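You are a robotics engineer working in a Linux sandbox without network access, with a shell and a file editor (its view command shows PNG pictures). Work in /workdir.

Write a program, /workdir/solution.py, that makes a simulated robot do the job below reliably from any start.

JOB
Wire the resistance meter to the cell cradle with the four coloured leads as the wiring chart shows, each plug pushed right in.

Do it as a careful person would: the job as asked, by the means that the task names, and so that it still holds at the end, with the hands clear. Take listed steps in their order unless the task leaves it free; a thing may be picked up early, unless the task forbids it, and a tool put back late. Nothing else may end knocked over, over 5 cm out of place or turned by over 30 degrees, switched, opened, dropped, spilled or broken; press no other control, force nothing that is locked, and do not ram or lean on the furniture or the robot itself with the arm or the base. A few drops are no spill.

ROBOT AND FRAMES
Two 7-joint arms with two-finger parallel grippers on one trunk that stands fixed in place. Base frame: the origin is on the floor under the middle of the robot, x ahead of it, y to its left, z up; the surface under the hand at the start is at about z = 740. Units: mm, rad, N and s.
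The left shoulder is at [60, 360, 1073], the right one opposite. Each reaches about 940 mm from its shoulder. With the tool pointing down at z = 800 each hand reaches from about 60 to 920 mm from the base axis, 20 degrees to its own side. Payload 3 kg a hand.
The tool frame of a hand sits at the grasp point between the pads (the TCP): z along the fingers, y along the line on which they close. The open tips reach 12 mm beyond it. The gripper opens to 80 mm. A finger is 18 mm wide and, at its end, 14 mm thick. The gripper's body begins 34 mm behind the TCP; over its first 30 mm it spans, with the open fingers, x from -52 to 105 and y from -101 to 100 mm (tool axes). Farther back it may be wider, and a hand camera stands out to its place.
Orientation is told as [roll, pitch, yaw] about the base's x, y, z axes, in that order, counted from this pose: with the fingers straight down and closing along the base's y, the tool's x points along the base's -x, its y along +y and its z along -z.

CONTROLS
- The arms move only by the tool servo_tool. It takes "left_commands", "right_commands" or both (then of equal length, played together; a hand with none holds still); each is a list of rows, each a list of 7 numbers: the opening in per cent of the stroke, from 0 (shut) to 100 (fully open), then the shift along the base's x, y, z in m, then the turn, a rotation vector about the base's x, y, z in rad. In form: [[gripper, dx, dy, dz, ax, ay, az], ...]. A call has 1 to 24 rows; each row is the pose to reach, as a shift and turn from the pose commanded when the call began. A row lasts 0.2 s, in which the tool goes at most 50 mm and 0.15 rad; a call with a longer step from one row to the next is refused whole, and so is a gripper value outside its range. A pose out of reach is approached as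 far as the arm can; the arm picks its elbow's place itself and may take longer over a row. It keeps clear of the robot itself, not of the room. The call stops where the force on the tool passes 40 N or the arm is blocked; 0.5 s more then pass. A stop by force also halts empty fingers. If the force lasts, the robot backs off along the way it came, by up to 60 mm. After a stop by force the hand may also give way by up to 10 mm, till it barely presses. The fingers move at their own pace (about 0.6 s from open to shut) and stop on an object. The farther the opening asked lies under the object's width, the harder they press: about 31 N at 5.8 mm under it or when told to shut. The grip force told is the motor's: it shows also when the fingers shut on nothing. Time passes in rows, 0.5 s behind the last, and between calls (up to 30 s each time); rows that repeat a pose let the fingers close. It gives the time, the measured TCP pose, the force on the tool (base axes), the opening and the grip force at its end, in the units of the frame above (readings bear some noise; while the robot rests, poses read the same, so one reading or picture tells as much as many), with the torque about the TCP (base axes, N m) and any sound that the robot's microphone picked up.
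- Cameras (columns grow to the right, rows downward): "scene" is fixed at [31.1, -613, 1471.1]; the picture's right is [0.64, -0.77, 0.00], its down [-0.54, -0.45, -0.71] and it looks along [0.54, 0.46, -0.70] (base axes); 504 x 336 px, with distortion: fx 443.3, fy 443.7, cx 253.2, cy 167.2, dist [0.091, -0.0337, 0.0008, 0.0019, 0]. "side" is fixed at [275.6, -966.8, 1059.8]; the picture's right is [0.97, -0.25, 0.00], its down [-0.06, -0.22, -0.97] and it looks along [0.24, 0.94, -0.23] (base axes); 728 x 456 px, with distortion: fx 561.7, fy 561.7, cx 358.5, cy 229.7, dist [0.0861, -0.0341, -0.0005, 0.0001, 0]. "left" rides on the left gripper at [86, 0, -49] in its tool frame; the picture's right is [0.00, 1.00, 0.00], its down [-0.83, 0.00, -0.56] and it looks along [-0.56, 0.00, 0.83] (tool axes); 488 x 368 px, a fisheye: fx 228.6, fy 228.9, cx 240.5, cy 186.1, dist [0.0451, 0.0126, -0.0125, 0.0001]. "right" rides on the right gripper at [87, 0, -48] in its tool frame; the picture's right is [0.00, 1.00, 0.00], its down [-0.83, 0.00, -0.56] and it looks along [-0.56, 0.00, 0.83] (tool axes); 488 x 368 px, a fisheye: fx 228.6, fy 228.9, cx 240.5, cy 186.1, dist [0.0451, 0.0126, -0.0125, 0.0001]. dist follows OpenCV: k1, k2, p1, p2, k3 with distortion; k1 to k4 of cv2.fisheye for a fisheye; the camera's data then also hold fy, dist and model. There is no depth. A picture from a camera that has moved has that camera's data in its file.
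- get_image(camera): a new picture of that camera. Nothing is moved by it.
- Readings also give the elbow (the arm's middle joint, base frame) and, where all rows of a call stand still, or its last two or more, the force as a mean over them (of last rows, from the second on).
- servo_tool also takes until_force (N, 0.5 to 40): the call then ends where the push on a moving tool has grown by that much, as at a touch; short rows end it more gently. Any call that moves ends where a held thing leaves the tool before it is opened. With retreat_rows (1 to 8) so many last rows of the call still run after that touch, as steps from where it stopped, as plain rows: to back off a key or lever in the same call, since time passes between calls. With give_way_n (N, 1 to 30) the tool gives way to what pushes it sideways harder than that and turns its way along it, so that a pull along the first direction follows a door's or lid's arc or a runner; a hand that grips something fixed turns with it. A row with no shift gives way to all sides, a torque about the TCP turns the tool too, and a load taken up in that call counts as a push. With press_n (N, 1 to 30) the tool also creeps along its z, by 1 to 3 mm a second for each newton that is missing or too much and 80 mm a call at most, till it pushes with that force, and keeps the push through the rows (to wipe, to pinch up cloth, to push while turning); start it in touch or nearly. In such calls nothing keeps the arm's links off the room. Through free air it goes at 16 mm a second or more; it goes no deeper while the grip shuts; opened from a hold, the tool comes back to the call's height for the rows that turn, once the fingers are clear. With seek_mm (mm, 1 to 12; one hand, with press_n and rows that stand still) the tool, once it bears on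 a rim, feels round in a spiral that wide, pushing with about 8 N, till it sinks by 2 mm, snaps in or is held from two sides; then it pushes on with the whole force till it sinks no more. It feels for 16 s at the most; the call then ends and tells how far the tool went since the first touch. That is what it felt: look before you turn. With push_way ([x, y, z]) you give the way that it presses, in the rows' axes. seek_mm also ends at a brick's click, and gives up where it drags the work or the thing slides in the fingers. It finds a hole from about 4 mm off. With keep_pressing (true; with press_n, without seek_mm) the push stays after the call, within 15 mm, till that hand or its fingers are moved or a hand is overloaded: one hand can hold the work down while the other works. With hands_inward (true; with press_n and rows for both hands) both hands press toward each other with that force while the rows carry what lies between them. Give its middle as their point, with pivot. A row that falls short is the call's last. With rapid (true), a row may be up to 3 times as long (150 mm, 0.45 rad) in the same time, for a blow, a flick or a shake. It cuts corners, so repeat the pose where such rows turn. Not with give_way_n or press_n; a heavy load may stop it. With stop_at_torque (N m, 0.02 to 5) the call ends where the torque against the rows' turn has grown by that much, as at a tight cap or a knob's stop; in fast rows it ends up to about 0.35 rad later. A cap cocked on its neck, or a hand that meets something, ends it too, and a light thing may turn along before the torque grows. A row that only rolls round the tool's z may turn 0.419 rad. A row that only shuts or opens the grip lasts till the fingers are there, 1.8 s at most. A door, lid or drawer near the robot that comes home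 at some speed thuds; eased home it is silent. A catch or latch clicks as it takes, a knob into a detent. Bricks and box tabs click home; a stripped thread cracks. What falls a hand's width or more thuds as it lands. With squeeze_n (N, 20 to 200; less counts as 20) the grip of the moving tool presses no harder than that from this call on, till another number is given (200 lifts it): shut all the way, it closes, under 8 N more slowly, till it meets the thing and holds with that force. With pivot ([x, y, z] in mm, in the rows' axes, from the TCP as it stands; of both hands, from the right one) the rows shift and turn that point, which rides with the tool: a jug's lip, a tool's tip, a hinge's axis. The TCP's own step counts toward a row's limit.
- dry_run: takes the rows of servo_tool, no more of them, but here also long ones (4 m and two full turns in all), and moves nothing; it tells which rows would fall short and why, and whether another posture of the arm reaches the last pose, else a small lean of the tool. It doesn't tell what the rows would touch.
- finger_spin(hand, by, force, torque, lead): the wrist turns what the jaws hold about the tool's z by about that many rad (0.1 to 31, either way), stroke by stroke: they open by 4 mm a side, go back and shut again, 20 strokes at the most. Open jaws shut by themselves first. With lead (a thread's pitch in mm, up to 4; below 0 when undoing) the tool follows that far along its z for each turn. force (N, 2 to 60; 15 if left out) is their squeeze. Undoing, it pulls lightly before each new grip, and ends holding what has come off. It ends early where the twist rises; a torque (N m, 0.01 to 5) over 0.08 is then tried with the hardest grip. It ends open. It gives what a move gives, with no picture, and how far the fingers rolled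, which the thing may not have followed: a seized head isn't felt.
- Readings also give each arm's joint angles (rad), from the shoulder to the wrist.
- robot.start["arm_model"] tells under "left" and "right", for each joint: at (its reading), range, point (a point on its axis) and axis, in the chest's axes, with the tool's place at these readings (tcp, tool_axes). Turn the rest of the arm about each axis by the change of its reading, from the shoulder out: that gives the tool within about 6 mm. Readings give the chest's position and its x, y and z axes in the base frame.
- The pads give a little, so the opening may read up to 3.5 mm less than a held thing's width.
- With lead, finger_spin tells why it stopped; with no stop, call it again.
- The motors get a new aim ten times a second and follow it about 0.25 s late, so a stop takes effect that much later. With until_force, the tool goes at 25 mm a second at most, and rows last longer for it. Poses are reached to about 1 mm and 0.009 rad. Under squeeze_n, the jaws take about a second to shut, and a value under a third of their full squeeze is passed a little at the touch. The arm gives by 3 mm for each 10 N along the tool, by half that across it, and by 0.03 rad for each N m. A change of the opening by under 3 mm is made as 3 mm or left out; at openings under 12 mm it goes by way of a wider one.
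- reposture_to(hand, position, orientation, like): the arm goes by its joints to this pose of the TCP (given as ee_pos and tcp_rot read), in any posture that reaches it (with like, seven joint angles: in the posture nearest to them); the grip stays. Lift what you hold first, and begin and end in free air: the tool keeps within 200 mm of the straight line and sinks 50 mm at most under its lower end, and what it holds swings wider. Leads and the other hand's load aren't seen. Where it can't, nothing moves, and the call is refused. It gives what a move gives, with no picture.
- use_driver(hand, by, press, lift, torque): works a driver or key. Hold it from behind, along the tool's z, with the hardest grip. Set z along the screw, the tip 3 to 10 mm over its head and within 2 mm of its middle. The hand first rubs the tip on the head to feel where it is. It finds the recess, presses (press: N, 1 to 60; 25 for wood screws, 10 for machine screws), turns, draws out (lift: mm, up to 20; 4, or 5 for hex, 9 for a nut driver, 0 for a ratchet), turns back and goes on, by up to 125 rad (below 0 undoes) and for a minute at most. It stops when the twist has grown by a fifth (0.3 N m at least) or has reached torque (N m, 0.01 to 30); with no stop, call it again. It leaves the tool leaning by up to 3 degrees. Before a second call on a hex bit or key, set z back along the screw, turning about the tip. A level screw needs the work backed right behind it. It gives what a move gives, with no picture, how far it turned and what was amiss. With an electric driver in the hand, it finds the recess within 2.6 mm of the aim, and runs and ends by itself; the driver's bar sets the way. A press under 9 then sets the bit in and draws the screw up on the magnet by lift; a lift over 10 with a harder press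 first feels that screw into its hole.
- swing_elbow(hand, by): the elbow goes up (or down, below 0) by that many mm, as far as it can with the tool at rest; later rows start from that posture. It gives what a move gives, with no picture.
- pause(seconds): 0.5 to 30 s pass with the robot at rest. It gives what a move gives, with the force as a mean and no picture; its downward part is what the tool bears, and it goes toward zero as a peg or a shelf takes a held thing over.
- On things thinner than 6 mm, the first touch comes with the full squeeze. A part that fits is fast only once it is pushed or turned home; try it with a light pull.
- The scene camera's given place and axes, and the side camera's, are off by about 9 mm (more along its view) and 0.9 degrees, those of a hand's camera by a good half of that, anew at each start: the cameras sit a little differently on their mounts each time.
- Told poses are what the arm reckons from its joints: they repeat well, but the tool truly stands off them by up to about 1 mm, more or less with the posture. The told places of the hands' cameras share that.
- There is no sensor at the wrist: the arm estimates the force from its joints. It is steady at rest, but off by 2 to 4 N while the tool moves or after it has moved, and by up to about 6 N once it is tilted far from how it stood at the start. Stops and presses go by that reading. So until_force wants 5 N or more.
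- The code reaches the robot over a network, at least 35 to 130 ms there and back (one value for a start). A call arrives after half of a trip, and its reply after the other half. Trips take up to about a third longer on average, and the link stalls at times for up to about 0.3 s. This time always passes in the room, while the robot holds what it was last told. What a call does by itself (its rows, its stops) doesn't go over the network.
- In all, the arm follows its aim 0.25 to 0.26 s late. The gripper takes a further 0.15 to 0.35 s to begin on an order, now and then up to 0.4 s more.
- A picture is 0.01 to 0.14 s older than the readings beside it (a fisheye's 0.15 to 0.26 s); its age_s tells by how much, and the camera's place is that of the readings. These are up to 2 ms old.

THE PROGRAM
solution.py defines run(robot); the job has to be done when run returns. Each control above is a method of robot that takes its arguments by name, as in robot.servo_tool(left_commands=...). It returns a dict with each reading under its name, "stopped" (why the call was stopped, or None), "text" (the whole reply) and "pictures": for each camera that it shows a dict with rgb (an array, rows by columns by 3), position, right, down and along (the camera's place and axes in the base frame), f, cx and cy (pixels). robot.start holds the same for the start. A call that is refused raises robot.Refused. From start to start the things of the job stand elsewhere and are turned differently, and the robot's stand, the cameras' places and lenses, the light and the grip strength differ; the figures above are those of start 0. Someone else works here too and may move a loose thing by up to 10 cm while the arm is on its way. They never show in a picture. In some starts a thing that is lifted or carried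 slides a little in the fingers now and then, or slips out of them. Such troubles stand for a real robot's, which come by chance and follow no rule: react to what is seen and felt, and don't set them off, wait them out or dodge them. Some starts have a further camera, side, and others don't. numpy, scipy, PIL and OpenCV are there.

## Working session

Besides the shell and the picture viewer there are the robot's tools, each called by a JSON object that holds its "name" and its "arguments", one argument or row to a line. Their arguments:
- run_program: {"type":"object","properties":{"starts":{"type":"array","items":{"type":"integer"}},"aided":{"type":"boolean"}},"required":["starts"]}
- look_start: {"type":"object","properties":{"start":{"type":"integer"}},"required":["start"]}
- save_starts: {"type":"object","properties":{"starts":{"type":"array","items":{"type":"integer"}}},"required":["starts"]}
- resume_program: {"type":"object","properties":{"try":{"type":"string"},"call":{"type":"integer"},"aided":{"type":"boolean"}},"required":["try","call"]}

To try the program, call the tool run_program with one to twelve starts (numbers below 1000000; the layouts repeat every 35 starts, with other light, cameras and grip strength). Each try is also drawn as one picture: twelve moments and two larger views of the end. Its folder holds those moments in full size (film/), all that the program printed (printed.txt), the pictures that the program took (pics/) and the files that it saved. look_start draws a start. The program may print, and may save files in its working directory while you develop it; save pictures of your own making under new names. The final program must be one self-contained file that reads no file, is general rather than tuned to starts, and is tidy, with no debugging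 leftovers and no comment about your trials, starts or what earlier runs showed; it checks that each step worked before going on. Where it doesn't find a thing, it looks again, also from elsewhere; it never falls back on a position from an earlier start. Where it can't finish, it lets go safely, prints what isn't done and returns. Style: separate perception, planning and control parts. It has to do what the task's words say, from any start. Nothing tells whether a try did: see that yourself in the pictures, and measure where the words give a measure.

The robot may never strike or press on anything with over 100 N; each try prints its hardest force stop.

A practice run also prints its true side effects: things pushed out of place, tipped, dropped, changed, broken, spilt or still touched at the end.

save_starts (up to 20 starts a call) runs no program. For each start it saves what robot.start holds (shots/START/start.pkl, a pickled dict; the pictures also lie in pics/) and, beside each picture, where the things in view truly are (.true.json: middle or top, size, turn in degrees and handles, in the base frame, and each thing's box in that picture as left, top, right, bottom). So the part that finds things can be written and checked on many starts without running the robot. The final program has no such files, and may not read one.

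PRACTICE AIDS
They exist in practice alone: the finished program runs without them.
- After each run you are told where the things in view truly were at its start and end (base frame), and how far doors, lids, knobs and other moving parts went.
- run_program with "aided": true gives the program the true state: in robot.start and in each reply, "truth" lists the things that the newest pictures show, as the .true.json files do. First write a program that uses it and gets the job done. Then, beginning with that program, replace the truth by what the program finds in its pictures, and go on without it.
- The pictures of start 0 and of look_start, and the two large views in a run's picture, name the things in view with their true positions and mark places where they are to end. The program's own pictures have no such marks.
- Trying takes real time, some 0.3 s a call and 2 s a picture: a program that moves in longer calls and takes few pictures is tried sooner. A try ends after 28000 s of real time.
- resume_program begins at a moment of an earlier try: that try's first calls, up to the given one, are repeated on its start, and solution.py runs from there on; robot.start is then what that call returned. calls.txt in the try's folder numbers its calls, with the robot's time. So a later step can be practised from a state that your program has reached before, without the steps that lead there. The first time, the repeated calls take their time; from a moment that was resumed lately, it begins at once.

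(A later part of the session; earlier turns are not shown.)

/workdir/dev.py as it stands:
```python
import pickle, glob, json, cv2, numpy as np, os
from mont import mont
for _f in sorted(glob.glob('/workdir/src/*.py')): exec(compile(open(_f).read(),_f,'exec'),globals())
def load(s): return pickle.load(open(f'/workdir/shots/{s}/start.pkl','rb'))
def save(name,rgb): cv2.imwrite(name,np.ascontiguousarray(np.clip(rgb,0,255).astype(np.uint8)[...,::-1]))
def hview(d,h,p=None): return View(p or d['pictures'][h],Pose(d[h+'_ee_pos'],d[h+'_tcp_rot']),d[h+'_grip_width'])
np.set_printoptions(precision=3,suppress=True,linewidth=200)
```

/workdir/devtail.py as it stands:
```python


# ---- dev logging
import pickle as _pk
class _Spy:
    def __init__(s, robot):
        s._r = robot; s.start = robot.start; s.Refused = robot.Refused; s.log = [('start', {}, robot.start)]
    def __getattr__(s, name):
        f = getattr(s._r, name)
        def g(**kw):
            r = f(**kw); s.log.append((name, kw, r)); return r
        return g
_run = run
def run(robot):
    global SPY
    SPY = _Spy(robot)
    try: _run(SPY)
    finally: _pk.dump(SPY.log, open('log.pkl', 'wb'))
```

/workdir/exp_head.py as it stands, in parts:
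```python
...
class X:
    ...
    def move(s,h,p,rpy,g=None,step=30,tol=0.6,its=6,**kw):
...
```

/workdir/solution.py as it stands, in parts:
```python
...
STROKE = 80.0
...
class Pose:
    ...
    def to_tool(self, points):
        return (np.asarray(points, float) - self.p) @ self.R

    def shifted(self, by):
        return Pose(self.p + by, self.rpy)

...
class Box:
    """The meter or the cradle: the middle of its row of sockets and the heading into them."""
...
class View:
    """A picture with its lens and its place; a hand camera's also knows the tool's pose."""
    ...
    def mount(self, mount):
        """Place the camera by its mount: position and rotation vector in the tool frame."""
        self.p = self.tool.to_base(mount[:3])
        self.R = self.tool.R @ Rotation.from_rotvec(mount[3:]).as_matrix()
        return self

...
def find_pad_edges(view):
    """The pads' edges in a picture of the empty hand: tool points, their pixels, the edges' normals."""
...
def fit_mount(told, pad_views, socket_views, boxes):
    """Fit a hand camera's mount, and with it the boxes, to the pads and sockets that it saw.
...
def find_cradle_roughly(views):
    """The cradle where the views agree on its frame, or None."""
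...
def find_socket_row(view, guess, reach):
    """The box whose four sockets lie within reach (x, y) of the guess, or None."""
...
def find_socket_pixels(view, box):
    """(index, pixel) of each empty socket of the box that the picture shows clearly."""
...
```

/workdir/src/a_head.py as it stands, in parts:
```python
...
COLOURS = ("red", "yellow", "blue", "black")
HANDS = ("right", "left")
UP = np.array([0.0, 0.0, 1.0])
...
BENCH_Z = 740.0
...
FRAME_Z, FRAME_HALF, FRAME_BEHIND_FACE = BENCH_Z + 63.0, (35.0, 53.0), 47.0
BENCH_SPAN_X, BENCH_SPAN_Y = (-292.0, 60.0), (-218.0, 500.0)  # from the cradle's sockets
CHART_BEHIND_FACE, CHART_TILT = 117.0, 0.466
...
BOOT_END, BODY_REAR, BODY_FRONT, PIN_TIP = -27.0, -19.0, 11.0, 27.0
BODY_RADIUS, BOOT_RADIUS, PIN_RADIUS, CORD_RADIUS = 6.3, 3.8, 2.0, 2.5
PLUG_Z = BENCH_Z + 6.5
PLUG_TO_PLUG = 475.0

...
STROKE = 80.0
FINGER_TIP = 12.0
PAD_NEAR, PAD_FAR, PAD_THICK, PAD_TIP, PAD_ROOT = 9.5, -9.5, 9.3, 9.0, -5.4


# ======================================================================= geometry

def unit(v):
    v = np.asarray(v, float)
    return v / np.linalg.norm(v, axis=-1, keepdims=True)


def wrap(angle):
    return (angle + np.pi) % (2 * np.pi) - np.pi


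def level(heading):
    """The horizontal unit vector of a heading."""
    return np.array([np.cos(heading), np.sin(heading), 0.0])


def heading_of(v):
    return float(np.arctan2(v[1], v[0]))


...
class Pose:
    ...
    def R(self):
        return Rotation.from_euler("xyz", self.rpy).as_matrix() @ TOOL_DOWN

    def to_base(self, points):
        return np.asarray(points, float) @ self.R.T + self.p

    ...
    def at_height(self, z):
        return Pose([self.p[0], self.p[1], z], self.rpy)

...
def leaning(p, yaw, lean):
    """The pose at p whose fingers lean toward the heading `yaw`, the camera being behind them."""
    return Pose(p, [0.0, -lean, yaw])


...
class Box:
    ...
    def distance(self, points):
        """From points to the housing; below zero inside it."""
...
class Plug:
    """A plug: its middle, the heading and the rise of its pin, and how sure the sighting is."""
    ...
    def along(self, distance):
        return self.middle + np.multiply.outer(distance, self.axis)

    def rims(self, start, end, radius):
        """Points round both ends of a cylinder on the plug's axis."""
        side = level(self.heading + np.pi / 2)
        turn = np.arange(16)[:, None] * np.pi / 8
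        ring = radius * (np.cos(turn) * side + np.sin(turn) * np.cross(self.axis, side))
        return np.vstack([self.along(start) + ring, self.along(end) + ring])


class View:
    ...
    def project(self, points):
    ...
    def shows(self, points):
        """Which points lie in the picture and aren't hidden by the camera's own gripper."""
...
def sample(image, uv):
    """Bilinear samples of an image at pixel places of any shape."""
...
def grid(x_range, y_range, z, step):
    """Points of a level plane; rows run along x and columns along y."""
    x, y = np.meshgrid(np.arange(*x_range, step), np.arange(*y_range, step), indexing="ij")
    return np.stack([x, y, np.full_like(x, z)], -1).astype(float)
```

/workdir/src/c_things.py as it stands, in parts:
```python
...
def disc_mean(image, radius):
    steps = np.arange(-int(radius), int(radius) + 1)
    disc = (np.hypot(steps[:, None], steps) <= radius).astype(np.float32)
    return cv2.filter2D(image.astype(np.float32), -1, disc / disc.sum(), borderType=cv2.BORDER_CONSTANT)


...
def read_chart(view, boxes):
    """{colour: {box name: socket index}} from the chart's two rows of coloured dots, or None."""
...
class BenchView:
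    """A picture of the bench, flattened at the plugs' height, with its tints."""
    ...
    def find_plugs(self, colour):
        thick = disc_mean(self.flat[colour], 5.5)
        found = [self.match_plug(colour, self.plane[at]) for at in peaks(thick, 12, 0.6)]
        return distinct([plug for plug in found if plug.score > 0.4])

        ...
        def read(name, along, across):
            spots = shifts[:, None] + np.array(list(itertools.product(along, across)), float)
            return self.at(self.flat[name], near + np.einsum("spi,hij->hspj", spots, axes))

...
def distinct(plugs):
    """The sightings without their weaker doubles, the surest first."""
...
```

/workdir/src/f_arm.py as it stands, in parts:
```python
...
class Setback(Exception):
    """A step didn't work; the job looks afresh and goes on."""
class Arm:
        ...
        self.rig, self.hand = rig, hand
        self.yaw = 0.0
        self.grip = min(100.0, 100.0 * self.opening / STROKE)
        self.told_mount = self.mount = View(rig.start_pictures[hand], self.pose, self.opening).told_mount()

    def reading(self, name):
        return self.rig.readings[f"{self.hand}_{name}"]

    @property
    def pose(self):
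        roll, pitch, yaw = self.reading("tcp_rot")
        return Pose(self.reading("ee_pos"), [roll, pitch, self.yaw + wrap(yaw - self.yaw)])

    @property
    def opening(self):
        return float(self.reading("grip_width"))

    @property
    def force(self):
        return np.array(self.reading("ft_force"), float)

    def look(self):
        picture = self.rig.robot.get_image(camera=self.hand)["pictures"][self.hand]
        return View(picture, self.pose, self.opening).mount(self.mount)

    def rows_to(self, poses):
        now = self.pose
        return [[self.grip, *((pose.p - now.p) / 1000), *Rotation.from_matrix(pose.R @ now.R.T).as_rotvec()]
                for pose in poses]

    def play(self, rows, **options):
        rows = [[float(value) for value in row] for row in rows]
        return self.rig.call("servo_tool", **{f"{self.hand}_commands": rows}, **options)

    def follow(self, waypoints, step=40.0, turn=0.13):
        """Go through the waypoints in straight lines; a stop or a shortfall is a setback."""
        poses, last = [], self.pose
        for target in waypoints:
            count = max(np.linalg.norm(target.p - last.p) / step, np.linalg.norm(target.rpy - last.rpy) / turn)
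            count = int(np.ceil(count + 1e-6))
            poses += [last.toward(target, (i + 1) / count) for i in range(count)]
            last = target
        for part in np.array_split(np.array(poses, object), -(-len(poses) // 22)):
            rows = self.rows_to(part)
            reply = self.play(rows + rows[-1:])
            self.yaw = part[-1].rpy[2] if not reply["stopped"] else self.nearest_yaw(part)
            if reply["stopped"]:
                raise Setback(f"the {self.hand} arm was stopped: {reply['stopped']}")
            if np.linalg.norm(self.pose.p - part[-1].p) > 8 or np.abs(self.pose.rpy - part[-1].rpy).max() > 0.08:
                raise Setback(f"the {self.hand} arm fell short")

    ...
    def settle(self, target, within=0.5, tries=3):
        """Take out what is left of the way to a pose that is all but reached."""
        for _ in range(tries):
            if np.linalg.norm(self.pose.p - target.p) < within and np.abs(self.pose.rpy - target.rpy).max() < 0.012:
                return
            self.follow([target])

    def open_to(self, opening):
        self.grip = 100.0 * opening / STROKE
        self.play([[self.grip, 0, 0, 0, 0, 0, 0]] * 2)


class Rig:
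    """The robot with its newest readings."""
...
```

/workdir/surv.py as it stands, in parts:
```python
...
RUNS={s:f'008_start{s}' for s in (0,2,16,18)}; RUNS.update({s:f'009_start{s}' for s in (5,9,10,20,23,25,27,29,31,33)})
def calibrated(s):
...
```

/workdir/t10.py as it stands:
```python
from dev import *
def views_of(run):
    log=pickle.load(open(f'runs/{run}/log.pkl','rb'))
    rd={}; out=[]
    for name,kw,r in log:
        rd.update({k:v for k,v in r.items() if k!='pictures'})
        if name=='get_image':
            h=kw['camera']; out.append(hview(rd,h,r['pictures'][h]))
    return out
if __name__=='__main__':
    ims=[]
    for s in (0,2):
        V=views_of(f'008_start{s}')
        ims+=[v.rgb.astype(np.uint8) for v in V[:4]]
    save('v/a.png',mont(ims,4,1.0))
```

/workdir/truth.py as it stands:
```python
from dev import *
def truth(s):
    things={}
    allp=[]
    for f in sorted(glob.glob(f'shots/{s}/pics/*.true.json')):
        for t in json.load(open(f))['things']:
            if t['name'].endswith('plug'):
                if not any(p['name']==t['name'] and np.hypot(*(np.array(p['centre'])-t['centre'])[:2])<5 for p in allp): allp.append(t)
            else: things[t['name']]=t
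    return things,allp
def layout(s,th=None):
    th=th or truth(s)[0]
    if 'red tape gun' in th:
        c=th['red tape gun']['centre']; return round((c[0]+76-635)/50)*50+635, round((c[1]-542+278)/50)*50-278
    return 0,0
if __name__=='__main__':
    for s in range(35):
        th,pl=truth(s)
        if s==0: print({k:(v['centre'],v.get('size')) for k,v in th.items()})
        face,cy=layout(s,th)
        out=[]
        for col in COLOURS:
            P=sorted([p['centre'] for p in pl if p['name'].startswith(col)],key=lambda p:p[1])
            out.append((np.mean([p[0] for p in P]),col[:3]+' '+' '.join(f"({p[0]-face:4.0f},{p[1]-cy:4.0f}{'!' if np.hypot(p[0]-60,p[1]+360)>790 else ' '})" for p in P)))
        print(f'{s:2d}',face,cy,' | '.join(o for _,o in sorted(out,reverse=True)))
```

```bash
cd /workdir && python - <<'E'
s=open('src/a_head.py').read()
s=s.replace("BENCH_SPAN_X, BENCH_SPAN_Y = (-292.0, 60.0), (-218.0, 500.0)","BENCH_SPAN_X, BENCH_SPAN_Y = (-292.0, 60.0), (-218.0, 540.0)")
s=s.replace("PLUG_TO_PLUG = 475.0","LEAD_LENGTH = 480.0")
s=s.replace("FINGER_TIP = 12.0\n","FINGER_TIP, FINGER_HALF_WIDTH, FINGER_THICK = 12.0, 9.0, 14.0\n")
s=s.replace('''PAD_ROOT = 9.5, -9.5, 9.3, 9.0, -5.4
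''','''PAD_ROOT = 9.5, -9.5, 9.3, 9.0, -5.4
HAND_BLOCKS = (((-22.0, 22.0), (-101.0, 101.0), (-50.0, -34.0)),
               ((-30.0, 30.0), (-101.0, 101.0), (-95.0, -52.0)),
               ((-53.0, -25.0), (-21.0, 21.0), (-85.0, -41.0)),
               ((74.0, 114.0), (-16.0, 16.0), (-85.0, -40.0)))

# The arms.
SHOULDERS = {"right": np.array([60.0, -360.0, 1073.0]), "left": np.array([60.0, 360.0, 1073.0])}
WRIST_BEHIND_TCP, WRIST_OFFSET, ARM_SPAN = 207.0, 88.0, 702.0
''')
open('src/a_head.py','w').write(s)
E
cat >> src/c_things.py <<'E'


@dataclass
class Bench:
    """What lies on the bench: the loose plugs, and maps of the leads and of bulky things."""
    plane: np.ndarray
    plugs: dict
    leads: dict
    bulky: np.ndarray

    def cells(self, points):
        index = np.round(np.asarray(points)[..., :2] - self.plane[0, 0, :2]).astype(int)
        return tuple(np.clip(index[..., i], 0, self.plane.shape[i] - 1) for i in (0, 1))

    def lies_on_top(self, colour):
        """Whether a lead shows unbroken from plug to plug."""
        pieces = ndimage.label(self.leads[colour], np.ones((3, 3)))[0]
        ends = [pieces[self.cells(plug.along(-4.0))] for plug in self.plugs[colour]]
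        return len(ends) == 2 and ends[0] == ends[1] > 0

    def room(self, but=None):
        """For each place, how far it is from a lead; a plug's own outline can be left out."""
        taken = np.any(list(self.leads.values()), 0)
        if but is not None:
            offset = self.plane - but.middle
            own = (np.abs(offset @ but.axis + 8) < 42) & (np.abs(offset @ level(but.heading + np.pi / 2)) < 10)
            others = np.any([lead for colour, lead in self.leads.items() if colour != but.colour], 0)
            taken = np.where(own, others & (np.abs(offset @ but.axis + 5) < 16), taken)
        return ndimage.distance_transform_edt(~taken)


def map_bench(bench_views, seated):
    """Merge pictures of the bench; seated holds the plugs that sit in sockets."""
    best = np.argmin([np.where(seen.shown, seen.slant, np.inf) for seen in bench_views], 0)
    merged = {name: np.choose(best, [seen.flat[name] for seen in bench_views]) for name in COLOURS + ("brass",)}
    leads = {}
    for colour in COLOURS:
        pieces, count = ndimage.label(merged[colour] > 0.55, np.ones((3, 3)))
        sure = ndimage.sum(merged[colour] > 0.85, pieces, np.arange(count + 1))
        leads[colour] = (sure > 50)[pieces] & (pieces > 0)
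    bulky = disc_mean(np.maximum(merged["red"], merged["brass"]) > 0.5, 11.0) > 0.95
    bulky = ndimage.distance_transform_edt(~bulky) - 11.0 if bulky.any() else np.full(bulky.shape, 999.0)
    plugs = {}
    for colour in COLOURS:
        sitting = [plug for plug in seated if plug.colour == colour]
        sightings = [plug for seen in bench_views for plug in seen.find_plugs(colour)
                     if not any(hides(other, plug, seen.view) for other in sitting)]
        plugs[colour] = distinct(sightings)[:2 - len(sitting)]
    return Bench(bench_views[0].plane, plugs, leads, bulky)


def hides(plug, other, view):
    """Whether two plugs lie in the same line of sight."""
    sights = unit(np.array([plug.middle, other.middle]) - view.p)
    return np.linalg.norm(sights[0] - sights[1]) * np.linalg.norm(other.middle - view.p) < 18.0


class Outline:
    """Rates poses of a plug by how its silhouette fits a picture."""
    ZOOM = 4

    def __init__(self, view, maps, plug, margin):
        self.view = view
        near = view.project(plug.rims(BOOT_END - margin, PIN_TIP + margin, BODY_RADIUS + margin))
        self.low = np.floor(near.min(0))
        size = np.clip(np.ceil(near.max(0)) - self.low, 4, 260).astype(int) * self.ZOOM
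        uv = self.low + np.stack(np.meshgrid(np.arange(size[0]), np.arange(size[1])), -1) / self.ZOOM
        rays = view.rays(uv[::self.ZOOM, ::self.ZOOM])
        side = level(plug.heading + np.pi / 2)
        normal = np.cross(plug.axis, side)
        depth = np.clip((plug.middle - view.p) @ normal / np.minimum(rays @ normal, -0.05), 20.0, 400.0)
        shown = np.kron(view.shows(view.p + rays * depth[..., None]), np.ones((self.ZOOM, self.ZOOM), np.float32))
        self.coat, self.pin = ((2 * sample(maps[name], uv) - 1) * shown for name in (plug.colour, "brass"))
        self.shown = shown
        self.per_mm2 = (self.ZOOM * view.focal[0] / np.linalg.norm(plug.middle - view.p)) ** 2

    def draw(self, plug):
        """A picture of the plug: 1 where its pin shows and 2 where its coat does."""
        labels = np.zeros(self.coat.shape, np.uint8)
        for label, part in ((1, (BODY_FRONT, PIN_TIP - 0.5, PIN_RADIUS)), (2, (BOOT_END, BODY_REAR, BOOT_RADIUS)),
                            (2, (BODY_REAR, BODY_FRONT, BODY_RADIUS))):
            corners = np.round((self.view.project(plug.rims(*part)) - self.low) * self.ZOOM * 16).astype(np.int32)
            cv2.fillConvexPoly(labels, cv2.convexHull(corners), label, shift=4)
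        return labels

    def fit(self, plug):
        """The area, in square mm, that speaks for the pose less that which speaks against it."""
        labels = self.draw(plug)
        return float(self.coat[labels == 2].sum() + self.pin[labels == 1].sum()) / self.per_mm2

    def agreement(self, plug):
        coat = self.draw(plug) == 2
        return float(self.coat[coat].sum() / max(self.shown[coat].sum(), 1.0))


def refine_plug(outline, plug, spreads):
    """Fit a plug to a silhouette. spreads: how far it may be off along, across, up, in heading and rise."""
    spreads = np.asarray(spreads, float)
    free = np.flatnonzero(spreads)
    scale = np.array([1.0, 1.0, 1.0, 0.05, 0.05])

    def moved(x):
        d = np.zeros(5)
        d[free] = x * scale[free]
        middle = plug.middle + d[0] * plug.axis + d[1] * level(plug.heading + np.pi / 2) + d[2] * UP
        return Plug(plug.colour, middle, plug.heading + d[3], plug.rise + d[4])

    def cost(x):
        return np.sum((x * scale[free] / spreads[free]) ** 2) - outline.fit(moved(x))

    x = np.zeros(len(free))
    for size in (3.0, 1.2):
        simplex = np.vstack([x, x + size * np.eye(len(free))])
        x = minimize(cost, x, method="Nelder-Mead",
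                     options={"initial_simplex": simplex, "xatol": 0.1, "fatol": 0.2, "maxfev": 250}).x
    fitted = moved(x)
    fitted.score = outline.agreement(fitted)
    return fitted
E
cat > src/d_plan.py <<'E'

# ======================================================================= planning

GRIP_BEHIND_MIDDLE = 5.0
TRAVEL_Z = BENCH_Z + 112.0
PARKED = {"right": leaning([420.0, -480.0, 1050.0], 0.0, 0.0), "left": leaning([400.0, 400.0, 1080.0], 0.0, 0.0)}


def block_points(x, y, z, step=8.0):
    """Points on the faces of a block."""
    axes = [np.linspace(low, high, int(np.ceil((high - low) / step)) + 1) for low, high in (x, y, z)]
    points = np.stack(np.meshgrid(*axes, indexing="ij"), -1).reshape(-1, 3)
    return points[((points == [x[0], y[0], z[0]]) | (points == [x[1], y[1], z[1]])).any(1)]


HAND_POINTS = np.vstack([block_points(*block) for block in HAND_BLOCKS])


def finger_points(opening, tips_only=False):
    inner, width = opening / 2, (-FINGER_HALF_WIDTH, FINGER_HALF_WIDTH)
    points = block_points(width, (inner, inner + FINGER_THICK), (FINGER_TIP - 3, FINGER_TIP), 3.0)
    if not tips_only:
        points = np.vstack([points, block_points(width, (inner, inner + FINGER_THICK), (-8.0, 8.0)),
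                            block_points(width, (inner, inner + 2 * FINGER_THICK), (-34.0, -12.0))])
    return np.vstack([points, points * [1, -1, 1]])


def reach_left(hand, pose):
    """By how much the arm could stretch further at this pose."""
    fingers = pose.R[:, 2]
    to_shoulder = SHOULDERS[hand] - (pose.p - WRIST_BEHIND_TCP * fingers)
    axial = to_shoulder @ fingers
    return ARM_SPAN - np.hypot(axial, np.linalg.norm(to_shoulder - axial * fingers) - WRIST_OFFSET)


def wrist_yaw(hand, p, heading):
    """The heading as a yaw that the wrist can turn to at p, or None."""
    bearing, mirror = heading_of(p - SHOULDERS[hand]), 1.0 if hand == "right" else -1.0
    turn = wrap(mirror * (heading - bearing) - 0.78) + 0.78
    return bearing + mirror * turn if -1.9 < turn < 3.4 else None


@dataclass
class Work:
    """The state of the job: the boxes, the chart's wiring, the sockets filled and the bench as last seen."""
    boxes: dict
    wiring: dict = None
    filled: set = field(default_factory=set)
    bench: Bench = None
    failures: list = field(default_factory=list)

    def socket(self, colour, name):
        return self.boxes[name].socket(self.wiring[colour][name])

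    def seated_plug(self, colour, name):
        box = self.boxes[name]
        return Plug(colour, self.socket(colour, name) - BODY_FRONT * box.inward, box.yaw)

    def seated_plugs(self):
        return [self.seated_plug(*end) for end in sorted(self.filled)]

    def empty_boxes(self, colour):
        return [name for name in sorted(self.boxes) if (colour, name) not in self.filled]

    def place(self, x, y, z=PLUG_Z):
        """A point given from the middle of the cradle's sockets."""
        return np.r_[self.boxes["cradle"].middle[:2] + [x, y], z]

    def clearance(self, pose, opening):
        """The least distance of the hand from the boxes, the seated plugs, bulky things and the bench."""
        points = pose.to_base(np.vstack([HAND_POINTS, finger_points(opening)]))
        gaps = [box.distance(points).min() for box in self.boxes.values()]
        for plug in self.seated_plugs():
            offset = points - plug.middle
            nearest = np.clip(offset @ plug.axis, BOOT_END - 10, BODY_FRONT)[:, None] * plug.axis
            gaps.append(np.linalg.norm(offset - nearest, axis=1).min() - BODY_RADIUS)
        gaps.append(np.maximum(self.bench.bulky[self.bench.cells(points)] - 22.0, points[:, 2] - BENCH_Z - 62.0).min())
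        gaps.append(points[:len(HAND_POINTS), 2].min() - BENCH_Z - 8.0)
        return min(gaps)


@dataclass
class Grasp:
    """A way to take a plug. One that is `ready` holds it so that it can go straight into a socket."""
    hand: str
    plug: Plug
    pose: Pose
    opening: float
    ready: bool
    cost: float


def grip_pose(plug, yaw, lean):
    """The pose that holds a lying plug by its body, with the finger tips just off the bench."""
    z = BENCH_Z + 0.7 + FINGER_TIP * np.cos(lean) + FINGER_HALF_WIDTH * abs(np.sin(lean))
    back = (z - PLUG_Z) * np.tan(lean) * level(yaw)
    return leaning(plug.along(-GRIP_BEHIND_MIDDLE) - back, yaw, lean).at_height(z)


def plugging_lean(work, colour, name):
    """The least lean with which the right arm gets to a socket with ease."""
    box = work.boxes[name]
    at = work.socket(colour, name) - 16.0 * box.inward + 8.0 * UP
    return next((lean for lean in (0.15, 0.2, 0.25) if reach_left("right", leaning(at, box.yaw, lean)) > 18), 0.3)


def plan_grasp(work, plug, lean, room=None, hands=HANDS):
    """The cheapest grasp of a plug, or None; `lean` is the one that its socket asks for."""
    room = work.bench.room(but=plug) if room is None else room
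    kinds = [("right", 0.0, lean, 0.0), ("right", 0.0, 0.3, 0.3), ("right", 0.0, -0.45, 6.0),
             ("right", np.pi, 0.0, 7.0), ("right", np.pi, 0.3, 7.0), ("right", np.pi, -0.45, 7.0),
             ("left", 0.0, 0.1, 8.0), ("left", 0.0, -0.45, 8.5), ("left", np.pi, 0.2, 9.0)]
    best = None
    for (hand, reverse, tilt, price), skew in itertools.product(kinds, (0.0, -0.2, 0.2, -0.4, 0.4, -0.55, 0.55)):
        yaw = wrist_yaw(hand, plug.middle, plug.heading + reverse + skew)
        if hand not in hands or yaw is None or (best and best.cost <= price + 3 * abs(skew)):
            continue
        pose, opening = grip_pose(plug, yaw, tilt), 21.0 + 22.0 * abs(skew)
        if min(reach_left(hand, pose), reach_left(hand, pose.at_height(TRAVEL_Z))) < 0:
            continue
        gap = work.clearance(pose, opening)
        if gap < 3.0:
            continue
        tips = pose.to_base(np.vstack([finger_points(width, True) for width in (13.0, opening)]))
        cost = price + 3 * abs(skew) + 0.15 * max(9.0 - gap, 0) + 12.0 * np.mean(room[work.bench.cells(tips)] < 1.5)
        cost += sum(3.0 for failed in work.failures if failed.hand == hand
                    and np.linalg.norm(failed.pose.p - pose.p) < 20 and np.abs(failed.pose.rpy - pose.rpy).max() < 0.1)
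        cost += sum(0.7 for failed in work.failures if np.linalg.norm(failed.pose.p - pose.p) < 20)
        if best is None or cost < best.cost:
            best = Grasp(hand, plug, pose, opening, price < 1, cost)
    return best


def free_spot(work, colour, near, heading, tether=None):
    """A place close to `near` where a plug with that heading lies clear and is easy to take again."""
    room = ndimage.distance_transform_edt(
        ~np.any([lead for other, lead in work.bench.leads.items() if other != colour], 0))
    spots = grid((-255.0, -129.0), (-170.0, 400.0), 0.0, 5.0).reshape(-1, 3) + work.place(0, 0)
    outline = spots[:, None] + np.arange(-25.0, 26, 10)[:, None] * level(heading)
    cost = np.linalg.norm(spots[:, :2] - near[:2], axis=1)
    cost += 14.0 * np.clip(28.0 - room[work.bench.cells(outline)].min(1), 0, None)
    cost += 10.0 * np.clip(np.linalg.norm((spots - SHOULDERS["right"])[:, :2], axis=1) - 745.0, 0, None)
    if tether is not None:
        cost += 10.0 * np.clip(np.linalg.norm(spots - tether, axis=1) - (LEAD_LENGTH - 100.0), 0, None)
    return spots[cost.argmin()]


@dataclass
class Step:
    """Take a plug, then put it into a box or lay it at a spot; on the way, maybe draw its far end to a spot."""
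    grasp: Grasp
    box: str = None
    spot: np.ndarray = None
    tail: Plug = None
    tail_spot: np.ndarray = None


def plan_lead(work, colour):
    """The next step for one lead and its cost, or None."""
    plugs, empty = sorted(work.bench.plugs[colour], key=lambda plug: plug.middle[1]), work.empty_boxes(colour)
    middle_y = np.mean([box.middle[1] for box in work.boxes.values()])
    if len(plugs) == len(empty):
        targets = sorted(empty, key=lambda name: work.boxes[name].middle[1])
    else:
        targets = [min(empty, key=lambda name: np.linalg.norm(work.socket(colour, name) - plug.middle))
                   for plug in plugs]
    tether = None
    if len(empty) == 1:
        tether = work.socket(colour, next(name for name in work.boxes if name not in empty))
    options = []
    for plug, name in zip(plugs, targets):
        grasp = plan_grasp(work, plug, plugging_lean(work, colour, name))
        if grasp is None:
            continue
        step, cost = Step(grasp), grasp.cost
        if grasp.ready:
            step.box = name
        else:
            step.spot = free_spot(work, colour, plug.middle, plug.heading, tether)
        tail = next((other for other in plugs if other is not plug), None)
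        if tail is not None and grasp.hand == "right" and not lies_well(work, tail):
            side = np.sign(tail.middle[1] - middle_y)
            near = np.array([tail.middle[0], np.clip(tail.middle[1], middle_y - 230, middle_y + 210), PLUG_Z])
            step.tail, step.tail_spot = tail, free_spot(work, colour, near, side * 0.6)
            cost += 2.0
        options.append((cost + (0.3 if name == "meter" else 0.0), step))
    return min(options, key=lambda option: option[0], default=None)


def lies_well(work, plug):
    """Whether a plug will be easy to take even after its cord has tugged at it."""
    tugged = Plug(plug.colour, plug.along(-45.0), plug.heading)
    room = np.full(work.bench.bulky.shape, 99.0)
    grasps = [plan_grasp(work, p, 0.2, room, ("right",)) for p in (plug, tugged)]
    return all(grasp is not None and grasp.ready and grasp.cost < 2.5 for grasp in grasps)


def plan_step(work):
    """Finish a lead that is begun; else take the one that is on top and closest to the boxes."""
    options = []
    for colour in COLOURS:
        empty, plugs = work.empty_boxes(colour), work.bench.plugs[colour]
        option = plan_lead(work, colour) if empty and plugs else None
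        if option:
            cost, step = option
            from_boxes = work.boxes["cradle"].middle[0] - max(plug.middle[0] for plug in plugs)
            cost += -20.0 if len(empty) == 1 else 0.06 * from_boxes - 3.0 * work.bench.lies_on_top(colour)
            options.append((cost + 12.0 * (len(plugs) < len(empty)), step))
    return min(options, key=lambda option: option[0], default=(0, None))[1]
E
cat > t15.py <<'E'
from surv import *
import time
for s in RUNS:
    V,B=calibrated(s); t=time.time()
    W=Work(B,read_chart(V[2],B)); W.bench=map_bench([BenchView(v,B) for v in V[:2]],[]); t1=time.time()
    print(s,[(c[:3],len(W.bench.plugs[c]),int(W.bench.lies_on_top(c))) for c in COLOURS],W.bench.bulky.min())
    for c in COLOURS:
        o=plan_lead(W,c)
        if o:
            k,st=o; g=st.grasp
            if k>0.4: print('   ',c,f'{k:.1f}',g.hand,(g.plug.middle-W.place(0,0))[:2].round(),f'skew {wrap(g.pose.rpy[2]-g.plug.heading):.2f} lean {-g.pose.rpy[1]:.2f}',st.box,None if st.spot is None else (st.spot-W.place(0,0))[:2],None if st.tail is None else ('tail',(st.tail_spot-W.place(0,0))[:2]))
        else: print('   ',c,None)
    t2=time.time(); print('    ->',plan_step(W).grasp.plug.colour,f'{t1-t:.1f} {t2-t1:.1f}')
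E
python t15.py
```

```text
0 [('red', 2, 1), ('yel', 2, 1), ('blu', 2, 1), ('bla', 2, 1)] -11.0
    blue 8.0 right [ -56. -119.] skew 0.00 lean -0.45 None [-170. -125.] ('tail', array([-165.,  365.]))
    -> red 2.6 0.2
2 [('red', 2, 1), ('yel', 2, 1), ('blu', 2, 0), ('bla', 2, 1)] -11.0
    blue 9.7 left [-13. 398.] skew 0.00 lean -0.45 None [-145.  385.] None
    -> red 2.3 0.1
16 [('red', 2, 0), ('yel', 2, 1), ('blu', 2, 1), ('bla', 2, 1)] -11.0
    red 3.0 right [-29. 395.] skew 0.00 lean 0.15 meter None ('tail', array([-150., -165.]))
    blue 2.0 right [-107. -144.] skew 0.00 lean 0.15 cradle None ('tail', array([-130.,  325.]))
    -> red 2.3 0.2
18 [('red', 2, 0), ('yel', 2, 1), ('blu', 2, 1), ('bla', 2, 1)] -11.0
    red 2.3 right [-119.  389.] skew 0.00 lean 0.15 meter None ('tail', array([-130., -110.]))
    -> blue 2.3 0.2
5 [('red', 2, 0), ('yel', 2, 1), ('blu', 2, 0), ('bla', 2, 1)] -11.0
    red 2.0 right [-132. -116.] skew 0.00 lean 0.15 cradle None ('tail', array([-145.,  305.]))
    blue 0.7 right [-107.  395.] skew 0.00 lean 0.15 meter None None
    -> red 2.2 0.2
9 [('red', 2, 1), ('yel', 2, 1), ('blu', 2, 1), ('bla', 2, 1)] -11.0
    blue 2.0 right [ -92. -142.] skew 0.00 lean 0.15 cradle None ('tail', array([-185.,  365.]))
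    -> blue 2.0 0.2
10 [('red', 2, 1), ('yel', 2, 1), ('blu', 2, 1), ('bla', 2, 1)] -11.0
    blue 2.0 right [-116. -161.] skew 0.00 lean 0.15 cradle None ('tail', array([-190.,  390.]))
    -> blue 2.3 0.2
20 [('red', 2, 1), ('yel', 2, 1), ('blu', 2, 1), ('bla', 2, 0)] -11.0
    blue 8.6 right [-67. -90.] skew -0.20 lean -0.45 None [-150. -120.] ('tail', array([-130.,  380.]))
    -> red 2.7 0.2
23 [('red', 2, 0), ('yel', 2, 1), ('blu', 2, 0), ('bla', 2, 1)] -11.0
    red 2.0 right [ -43. -155.] skew 0.00 lean 0.15 cradle None ('tail', array([-160.,  305.]))
    blue 9.1 left [-17. 391.] skew 0.00 lean -0.45 None [-140.  390.] None
    -> black 2.8 0.2
25 [('red', 2, 1), ('yel', 2, 1), ('blu', 2, 1), ('bla', 2, 1)] -11.0
    blue 8.0 right [ -83. -108.] skew 0.00 lean -0.45 None [-195. -110.] ('tail', array([-130.,  395.]))
    -> red 2.5 0.2
27 [('red', 2, 1), ('yel', 2, 0), ('blu', 2, 0), ('bla', 2, 0)] -11.0
    blue 10.1 left [-38. 394.] skew -0.20 lean -0.45 None [-160.  395.] None
    -> red 2.5 0.2
29 [('red', 2, 1), ('yel', 2, 1), ('blu', 2, 1), ('bla', 2, 1)] -11.0
    blue 2.9 right [-73. 386.] skew 0.20 lean 0.15 meter None ('tail', array([-130., -120.]))
    -> blue 2.7 0.2
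31 [('red', 2, 1), ('yel', 2, 1), ('blu', 2, 0), ('bla', 2, 0)] -11.0
    red 2.0 right [-129. -117.] skew 0.00 lean 0.15 cradle None ('tail', array([-150.,  340.]))
    blue 3.5 right [-92. 383.] skew 0.40 lean 0.15 meter None ('tail', array([-135., -160.]))
    -> red 2.8 0.3
33 [('red', 2, 1), ('yel', 2, 1), ('blu', 2, 0), ('bla', 2, 1)] -11.0
    blue None
    -> red 2.9 0.2
```

```bash
cd /workdir && python - <<'E'
s=open('src/d_plan.py').read()
s=s.replace('''            from_boxes = work.boxes["cradle"].middle[0] - max(plug.middle[0] for plug in plugs)
            cost += -20.0 if len(empty) == 1 else 0.06 * from_boxes - 3.0 * work.bench.lies_on_top(colour)
''','''            from_boxes = work.boxes["cradle"].middle[0] - max(plug.middle[0] for plug in plugs)
            cost += -20.0 if len(empty) == 1 else 0.2 * min(from_boxes, 130.0) + 0.02 * from_boxes
            cost -= 4.0 * work.bench.lies_on_top(colour) + 8.0 * (not step.grasp.ready)
''')
open('src/d_plan.py','w').write(s)

s=open('src/f_arm.py').read()
s=s.replace('''    def follow(self, waypoints, step=40.0, turn=0.13):''','''    @property
    def holds(self):
        """Whether the shut fingers have something as thick as a plug's body between them."""
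        return self.grip == 0 and self.opening > 8.5

    def follow(self, waypoints, step=40.0, turn=0.13):''')
s=s.replace('''    def open_to(self, opening):
        self.grip = 100.0 * opening / STROKE
        self.play([[self.grip, 0, 0, 0, 0, 0, 0]] * 2)
''','''    def creep(self, shift, limit, step=2.0):
        """Shift the tool slowly till the force has grown by the limit; tell whether it has."""
        count = int(np.clip(np.ceil(np.linalg.norm(shift) / step), 1, 22))
        rows = self.rows_to([self.pose.shifted(shift * (i + 1) / count) for i in range(count)])
        return bool(self.play(rows + rows[-1:], until_force=float(limit))["stopped"])

    def seek(self, way, force, radius):
        self.play([[self.grip, 0, 0, 0, 0, 0, 0]] * 3, press_n=float(force), seek_mm=float(radius),
                  push_way=[float(value) for value in way])

    def set_opening(self, opening):
        """The fingers will go there during the next move."""
        self.grip = 100.0 * opening / STROKE

    def open_to(self, opening):
        self.set_opening(opening)
        self.play([[self.grip, 0, 0, 0, 0, 0, 0]] * 2)

    def travel(self, target, step=40.0):
        """Go to a pose by way of a height at which the hand clears everything on the bench."""
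        now = self.pose
        way = [now.at_height(max(now.p[2], TRAVEL_Z)), target.at_height(max(target.p[2], TRAVEL_Z)), target]
        self.follow([pose for pose, last in zip(way, [now] + way)
                     if pose is target or np.abs(np.r_[pose.p - last.p, pose.rpy - last.rpy]).max() > 0.1], step)
''')
open('src/f_arm.py','w').write(s)
E
cat > src/g_job.py <<'E'

# ======================================================================= the job

def note(*a):
    print(*[np.round(x, 2) if isinstance(x, (np.ndarray, float)) else x for x in a])


class Job:
    def __init__(self, robot):
        self.rig = Rig(robot)
        self.arm = self.rig.arms["right"]
        self.work = None
        self.held = None

    # ------------------------------------------------------------------- looking round

    def set_up(self):
        views = [View(picture) for name, picture in self.rig.start_pictures.items() if name not in HANDS]
        for arm in self.rig.arms.values():
            view = View(self.rig.start_pictures[arm.hand], arm.pose, arm.opening)
            arm.mount, _ = fit_mount(arm.told_mount, [(view, find_pad_edges(view))], [], {})
            views.append(view.mount(arm.mount))
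        self.rig.arms["left"].travel(PARKED["left"])
        cradle = find_cradle_roughly(views)
        x, y, _ = cradle.middle
        arm = self.arm
        arm.travel(leaning([x - 75, y + 128, 900], 0, 0.3))
        views = [arm.look()]
        boxes = {"cradle": find_socket_row(views[0], cradle, (60, 50)),
                 "meter": find_socket_row(views[0], Box("meter", cradle.middle + [0, 257, 0], 0.0), (60, 60))}
        for name, stands in (("meter", ((40, 880, 0.0), (45, 820, 0.3))), ("cradle", ((45, 820, 0.3), (40, 880, 0.0)))):
            box = boxes[name]
            for back, z, lean in stands:
                arm.follow([leaning(box.middle - back * box.inward, box.yaw, lean).at_height(z)])
                views.append(arm.look())
        pads = [(view, find_pad_edges(view)) for view in views]
        for _ in range(2):
            sockets = [(view, name, index, uv) for view in views for name, box in boxes.items()
                       for index, uv in find_socket_pixels(view, box)
                       if np.linalg.norm(view.p - box.socket(index)) < 280]
            arm.mount, boxes = fit_mount(arm.told_mount, pads, sockets, boxes)
            for view in views:
                view.mount(arm.mount)
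        self.work = Work(boxes)
        arm.travel(leaning(self.work.place(-55, 128, 1060), 0, 0.6))
        self.work.wiring = read_chart(arm.look(), boxes)
        note("boxes", *[np.r_[b.middle, b.yaw] for b in boxes.values()])
        SPY.log.append(("work", {}, {"boxes": {n: (b.middle, b.yaw) for n, b in boxes.items()}, "mount": {h: a.mount for h, a in self.rig.arms.items()}}))

    def survey(self):
        arm, work = self.arm, self.work
        arm.set_opening(STROKE)
        stands = sorted((-80.0, 125.0, 330.0), reverse=bool(arm.pose.p[1] > work.place(0, 125)[1]))
        views = []
        for y in stands:
            arm.travel(leaning(work.place(-125, y, 962), 0, -0.15))
            views.append(BenchView(arm.look(), work.boxes))
        work.bench = map_bench(views, work.seated_plugs())

    # ------------------------------------------------------------------- handling a plug

    def look_closely(self, arm, plug):
        seen = BenchView(arm.look(), self.work.boxes)
        found = min(seen.find_plugs(plug.colour), key=lambda other: np.linalg.norm(other.middle - plug.middle), default=None)
        if found is None or np.linalg.norm(found.middle - plug.middle) > 25 or abs(wrap(found.heading - plug.heading)) > 0.6:
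            raise Setback(f"the {plug.colour} plug isn't where it was seen")
        return refine_plug(Outline(seen.view, seen.tints, found, 8.0), found, (4.0, 3.0, 0, 0.2, 0))

    def pick(self, grasp):
        arm = self.rig.arms[grasp.hand]
        arm.set_opening(50.0)
        arm.travel(grasp.pose.at_height(TRAVEL_Z))
        plug = self.look_closely(arm, grasp.plug)
        yaw = grasp.pose.rpy[2] + wrap(plug.heading - grasp.plug.heading)
        pose = grip_pose(plug, yaw, -grasp.pose.rpy[1])
        note("pick", plug.colour, plug.middle, plug.heading, plug.score, "moved", plug.middle - grasp.plug.middle)
        if self.work.clearance(pose, grasp.opening) < 1.0:
            raise Setback("no room for the hand")
        arm.set_opening(grasp.opening)
        arm.follow([pose.shifted(50 * UP), pose.shifted(16 * UP)], step=25.0)
        arm.settle(pose.shifted(16 * UP))
        stopped = arm.creep(pose.p - arm.pose.p, 10.0, step=4.0)
        note(" down", stopped, arm.pose.p - pose.p, arm.force)
        if arm.pose.p[2] - pose.p[2] > 6.0:
            raise Setback("something is under the fingers")
        arm.open_to(0.0)
        note(" width", arm.opening, float(arm.reading("gripper_force")))
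        if not arm.holds:
            raise Setback(f"the {plug.colour} plug wasn't caught")
        self.held = Grasp(grasp.hand, plug, arm.pose, grasp.opening, grasp.ready, 0.0)

    def carry(self, waypoints, step=30.0):
        arm = self.rig.arms[self.held.hand]
        arm.follow(waypoints, step)
        if not arm.holds:
            raise Setback(f"the {self.held.plug.colour} plug has slipped out")

    def lift(self, toward):
        now = self.rig.arms[self.held.hand].pose
        self.carry([now.shifted(12 * UP), now.shifted(15 * unit((toward - now.p) * [1, 1, 0])).at_height(TRAVEL_Z)], 20.0)

    def draw_tail(self, step, then):
        """Raise the lead till only its far plug is left on the bench, and draw that to its spot."""
        arm = self.rig.arms[self.held.hand]
        way = unit((step.tail_spot - step.tail.middle) * [1, 1, 0])
        top = step.tail_spot + 70.0 * way + (LEAD_LENGTH - 50.0) * UP
        yaw = wrist_yaw(arm.hand, top, heading_of(top - SHOULDERS[arm.hand]))
        poses = [leaning(top, yaw, lean) for lean in (0.2, 0.5, 0.8, 1.1)]
        top = next((pose for pose in poses if reach_left(arm.hand, pose) > 10), poses[-1])
        self.carry([top])
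        note(" top", top.p, top.rpy)
        if DEV: self.rig.robot.get_image(camera="scene")
        self.carry([then])

    def lay_down(self, spot):
        arm = self.rig.arms[self.held.hand]
        pose = self.held.pose.shifted((spot - self.held.plug.middle) * [1, 1, 0])
        self.carry([pose.at_height(TRAVEL_Z), pose.shifted(15 * UP)])
        arm.creep(-14.5 * UP, 7.0, step=4.0)
        self.release(arm)

    def release(self, arm):
        arm.open_to(20.0)
        self.held = None
        arm.follow([arm.pose.shifted(25 * UP), arm.pose.at_height(TRAVEL_Z)], step=25.0)

    def plugging_pose(self, name, back):
        box, held = self.work.boxes[name], self.held
        tip = held.pose.to_tool(held.plug.along(PIN_TIP))
        tip[1] = 0.0
        pose = leaning(np.zeros(3), box.yaw, -held.pose.rpy[1])
        return pose.shifted(self.work.socket(held.plug.colour, name) - back * box.inward - pose.to_base(tip))

    def plug_in(self, name):
        arm, box, colour = self.arm, self.work.boxes[name], self.held.plug.colour
        self.carry([self.plugging_pose(name, 30.0).at_height(TRAVEL_Z + 20)])
        SPY.log.append(("held", {}, {"colour": colour, "middle": self.held.pose.to_tool(self.held.plug.middle), "lean": -self.held.pose.rpy[1]}))
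        arm.look()
        self.carry([self.plugging_pose(name, 14.0).at_height(TRAVEL_Z - 30), self.plugging_pose(name, 12.0)], 20.0)
        arm.look()
        arm.settle(self.plugging_pose(name, 4.0))
        at_face = self.plugging_pose(name, 0.0)

        def depth():
            return float((arm.pose.p - at_face.p) @ box.inward)
        heard = len(self.rig.sounds)
        stopped = arm.creep(14.0 * box.inward, 6.0)
        note(" in", stopped, arm.pose.p - at_face.p, arm.force)
        if depth() < 5.0:
            arm.seek(box.inward, 10.0, 6.0)
            note(" seek", arm.pose.p - at_face.p, arm.force)
        if depth() < 6.0:
            raise Setback(f"the {colour} pin didn't find its socket")
        if len(self.rig.sounds) == heard:
            arm.creep((24.0 - depth()) * box.inward, 15.0)
            note(" push", arm.pose.p - at_face.p, arm.force, self.rig.sounds[heard:])
        offset = arm.pose.p - at_face.p
        self.work.filled.add((colour, name))
        arm.open_to(20.0)
        self.held = None
        if len(self.rig.sounds) == heard or DEV:
            self.press_home(colour, name, -at_face.rpy[1])
            note(" heard", self.rig.sounds[heard:])
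        self.release(arm)

    def press_home(self, colour, name, lean):
        """Shut the fingers round the boot and push on the rear of the plug's body."""
        arm, box = self.arm, self.work.boxes[name]
        pose = leaning(np.zeros(3), box.yaw, lean)
        pose = pose.shifted(self.work.seated_plug(colour, name).along(BODY_REAR) - pose.to_base([-FINGER_HALF_WIDTH, 0, 6.0]))
        behind = pose.shifted(-8.0 * box.inward)
        arm.follow([behind], step=10.0)
        arm.open_to(0.0)
        note(" boot", arm.opening)
        stopped = arm.creep(24.0 * box.inward, 30.0)
        note(" pressed", stopped, arm.pose.p - pose.p, arm.force, arm.opening)
        arm.follow([arm.pose.shifted(-1.0 * box.inward)])

    def take_step(self, step):
        grasp, work = step.grasp, self.work
        arm = self.rig.arms[grasp.hand]
        if arm is not self.arm:
            self.arm.travel(PARKED["right"])
        self.pick(grasp)
        if step.box:
            goal = self.plugging_pose(step.box, 60.0).at_height(TRAVEL_Z + 20)
        else:
            goal = self.held.pose.shifted(step.spot - grasp.plug.middle).at_height(TRAVEL_Z)
        self.lift(step.tail_spot if step.tail else goal.p)
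        if step.tail:
            self.draw_tail(step, goal)
        if step.box:
            self.plug_in(step.box)
        else:
            self.lay_down(step.spot)
        if arm is not self.arm:
            arm.travel(PARKED["left"])

    def recover(self):
        for arm in self.rig.arms.values():
            if self.held and self.held.hand == arm.hand and arm.holds:
                back = arm.pose.shifted(-25.0 * self.work.boxes["cradle"].inward)
                self.carry([back, back.at_height(max(back.p[2], TRAVEL_Z))])
                self.lay_down(free_spot(self.work, self.held.plug.colour, self.held.plug.middle, self.held.plug.heading))
            elif arm.pose.p[2] < TRAVEL_Z - 5:
                self.release(arm)
        self.held = None
        self.rig.arms["left"].travel(PARKED["left"])

    def run(self):
        self.set_up()
        work = self.work
        for _ in range(14):
            if len(work.filled) == 8:
                break
            step = None
            try:
                self.survey()
                step = plan_step(work)
                if step is None:
                    note("no step", {c: [p.middle for p in ps] for c, ps in work.bench.plugs.items()})
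                    break
                g = step.grasp
                note("STEP", len(SPY.log), g.plug.colour, g.hand, g.cost, g.pose.rpy, step.box, step.spot, step.tail_spot)
                self.take_step(step)
            except Setback as setback:
                note("SETBACK", setback)
                if step:
                    work.failures.append(step.grasp)
                self.recover()
        for box in work.boxes.values():
            self.arm.set_opening(STROKE)
            self.arm.travel(leaning(box.middle + [-25, -80, 0], -1.4, 0.0).at_height(TRAVEL_Z + 10))
            self.arm.look()
        self.survey()


DEV = True


def run(robot):
    Job(robot).run()
E
cat > build.sh <<'E'
#!/bin/bash
cd /workdir; cat src/*.py devtail.py > solution.py; python -m py_compile solution.py
E
chmod +x build.sh; ./build.sh
python - <<'E'
s=open('/workdir/devtail.py').read()
s=s.replace("""    try: _run(SPY)
""","""    import contextlib, io
    buf = io.StringIO()
    try:
        with contextlib.redirect_stdout(buf): _run(SPY)
""").replace("finally: _pk.dump(SPY.log, open('log.pkl', 'wb'))","""finally:
        _pk.dump(SPY.log, open('log.pkl', 'wb')); open('notes.txt', 'w').write(buf.getvalue())""")
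open('/workdir/devtail.py','w').write(s)
E
./build.sh
```

```text
(no output)
```

{"name": "run_program", "arguments": {
  "starts": [10],
  "aided": true
}}

```text
start 10: the program ran to its end; ended at 521 s after 314 calls; force stops 0; side effects: none; picture: runs/010_start10/film.png
truly, at the start (base frame, mm): red lead middle [603.0, -124.0, 743.0]; red plug middle [600.0, 110.0, 746.0], turned -179.0 degrees; red plug middle [607.0, -358.0, 746.0], turned -179.0 degrees; yellow lead middle [489.0, -153.0, 743.0]; yellow plug middle [487.0, 82.0, 746.0], turned -178.0 degrees; yellow plug middle [493.0, -386.0, 746.0], turned -179.0 degrees; blue lead middle [645.0, -205.0, 743.0]; blue plug middle [675.0, 28.0, 746.0], turned -8.0 degrees; blue plug middle [618.0, -436.0, 746.0], turned 173.0 degrees; black lead middle [523.0, -194.0, 743.0]; black plug middle [521.0, 40.0, 746.0], turned 1.0 degrees; black plug middle [530.0, -427.0, 746.0], turned -179.0 degrees; scrap tray middle [580.0, -635.0, 755.0], turned -87.0 degrees
truly, at the end (base frame, mm): red lead middle [622.0, -120.0, 754.0]; red plug middle [724.0, 35.0, 774.0], turned 98.0 degrees; red plug middle [719.0, -259.0, 774.0], turned 71.0 degrees; yellow lead middle [634.0, -171.0, 762.0]; yellow plug middle [720.0, -3.0, 774.0], turned 94.0 degrees; yellow plug middle [724.0, -335.0, 774.0], turned 86.0 degrees; blue lead middle [608.0, -118.0, 753.0]; blue plug middle [717.0, -40.0, 773.0], turned 91.0 degrees; blue plug middle [724.0, -221.0, 774.0], turned -84.0 degrees; black lead middle [618.0, -171.0, 755.0]; black plug middle [724.0, -79.0, 774.0], turned 92.0 degrees; black plug middle [724.0, -297.0, 774.0], turned -84.0 degrees; scrap tray middle [580.0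, -635.0, 755.0], turned -87.0 degrees; brown carton back bottom flap middle [533.0, 495.0, 751.0], turned to 0.0 degrees (shut 90.0, open 0.0); brown carton right bottom flap middle [537.0, 465.0, 744.0], turned to -0.0 degrees (shut 90.0, open 0.0); wiring chart middle [942.0, -150.0, 919.0], turned -90.0 degrees
truly, parts that move: brown carton back bottom flap turns from 90 (shut) to 0 (open) degrees: 0 at the start, 0 to 0 on the way, 0 at the end; brown carton right bottom flap turns from 90 (shut) to 0 (open) degrees: -0 at the start, -0 to -0 on the way, -0 at the end; brown carton right wall turns from 90 (shut) to 0 (open) degrees: 2 at the start, 2 to 2 on the way, 2 at the end; brown carton back wall turns from 90 (shut) to 0 (open) degrees: 178 at the start, 178 to 178 on the way, 178 at the end
```

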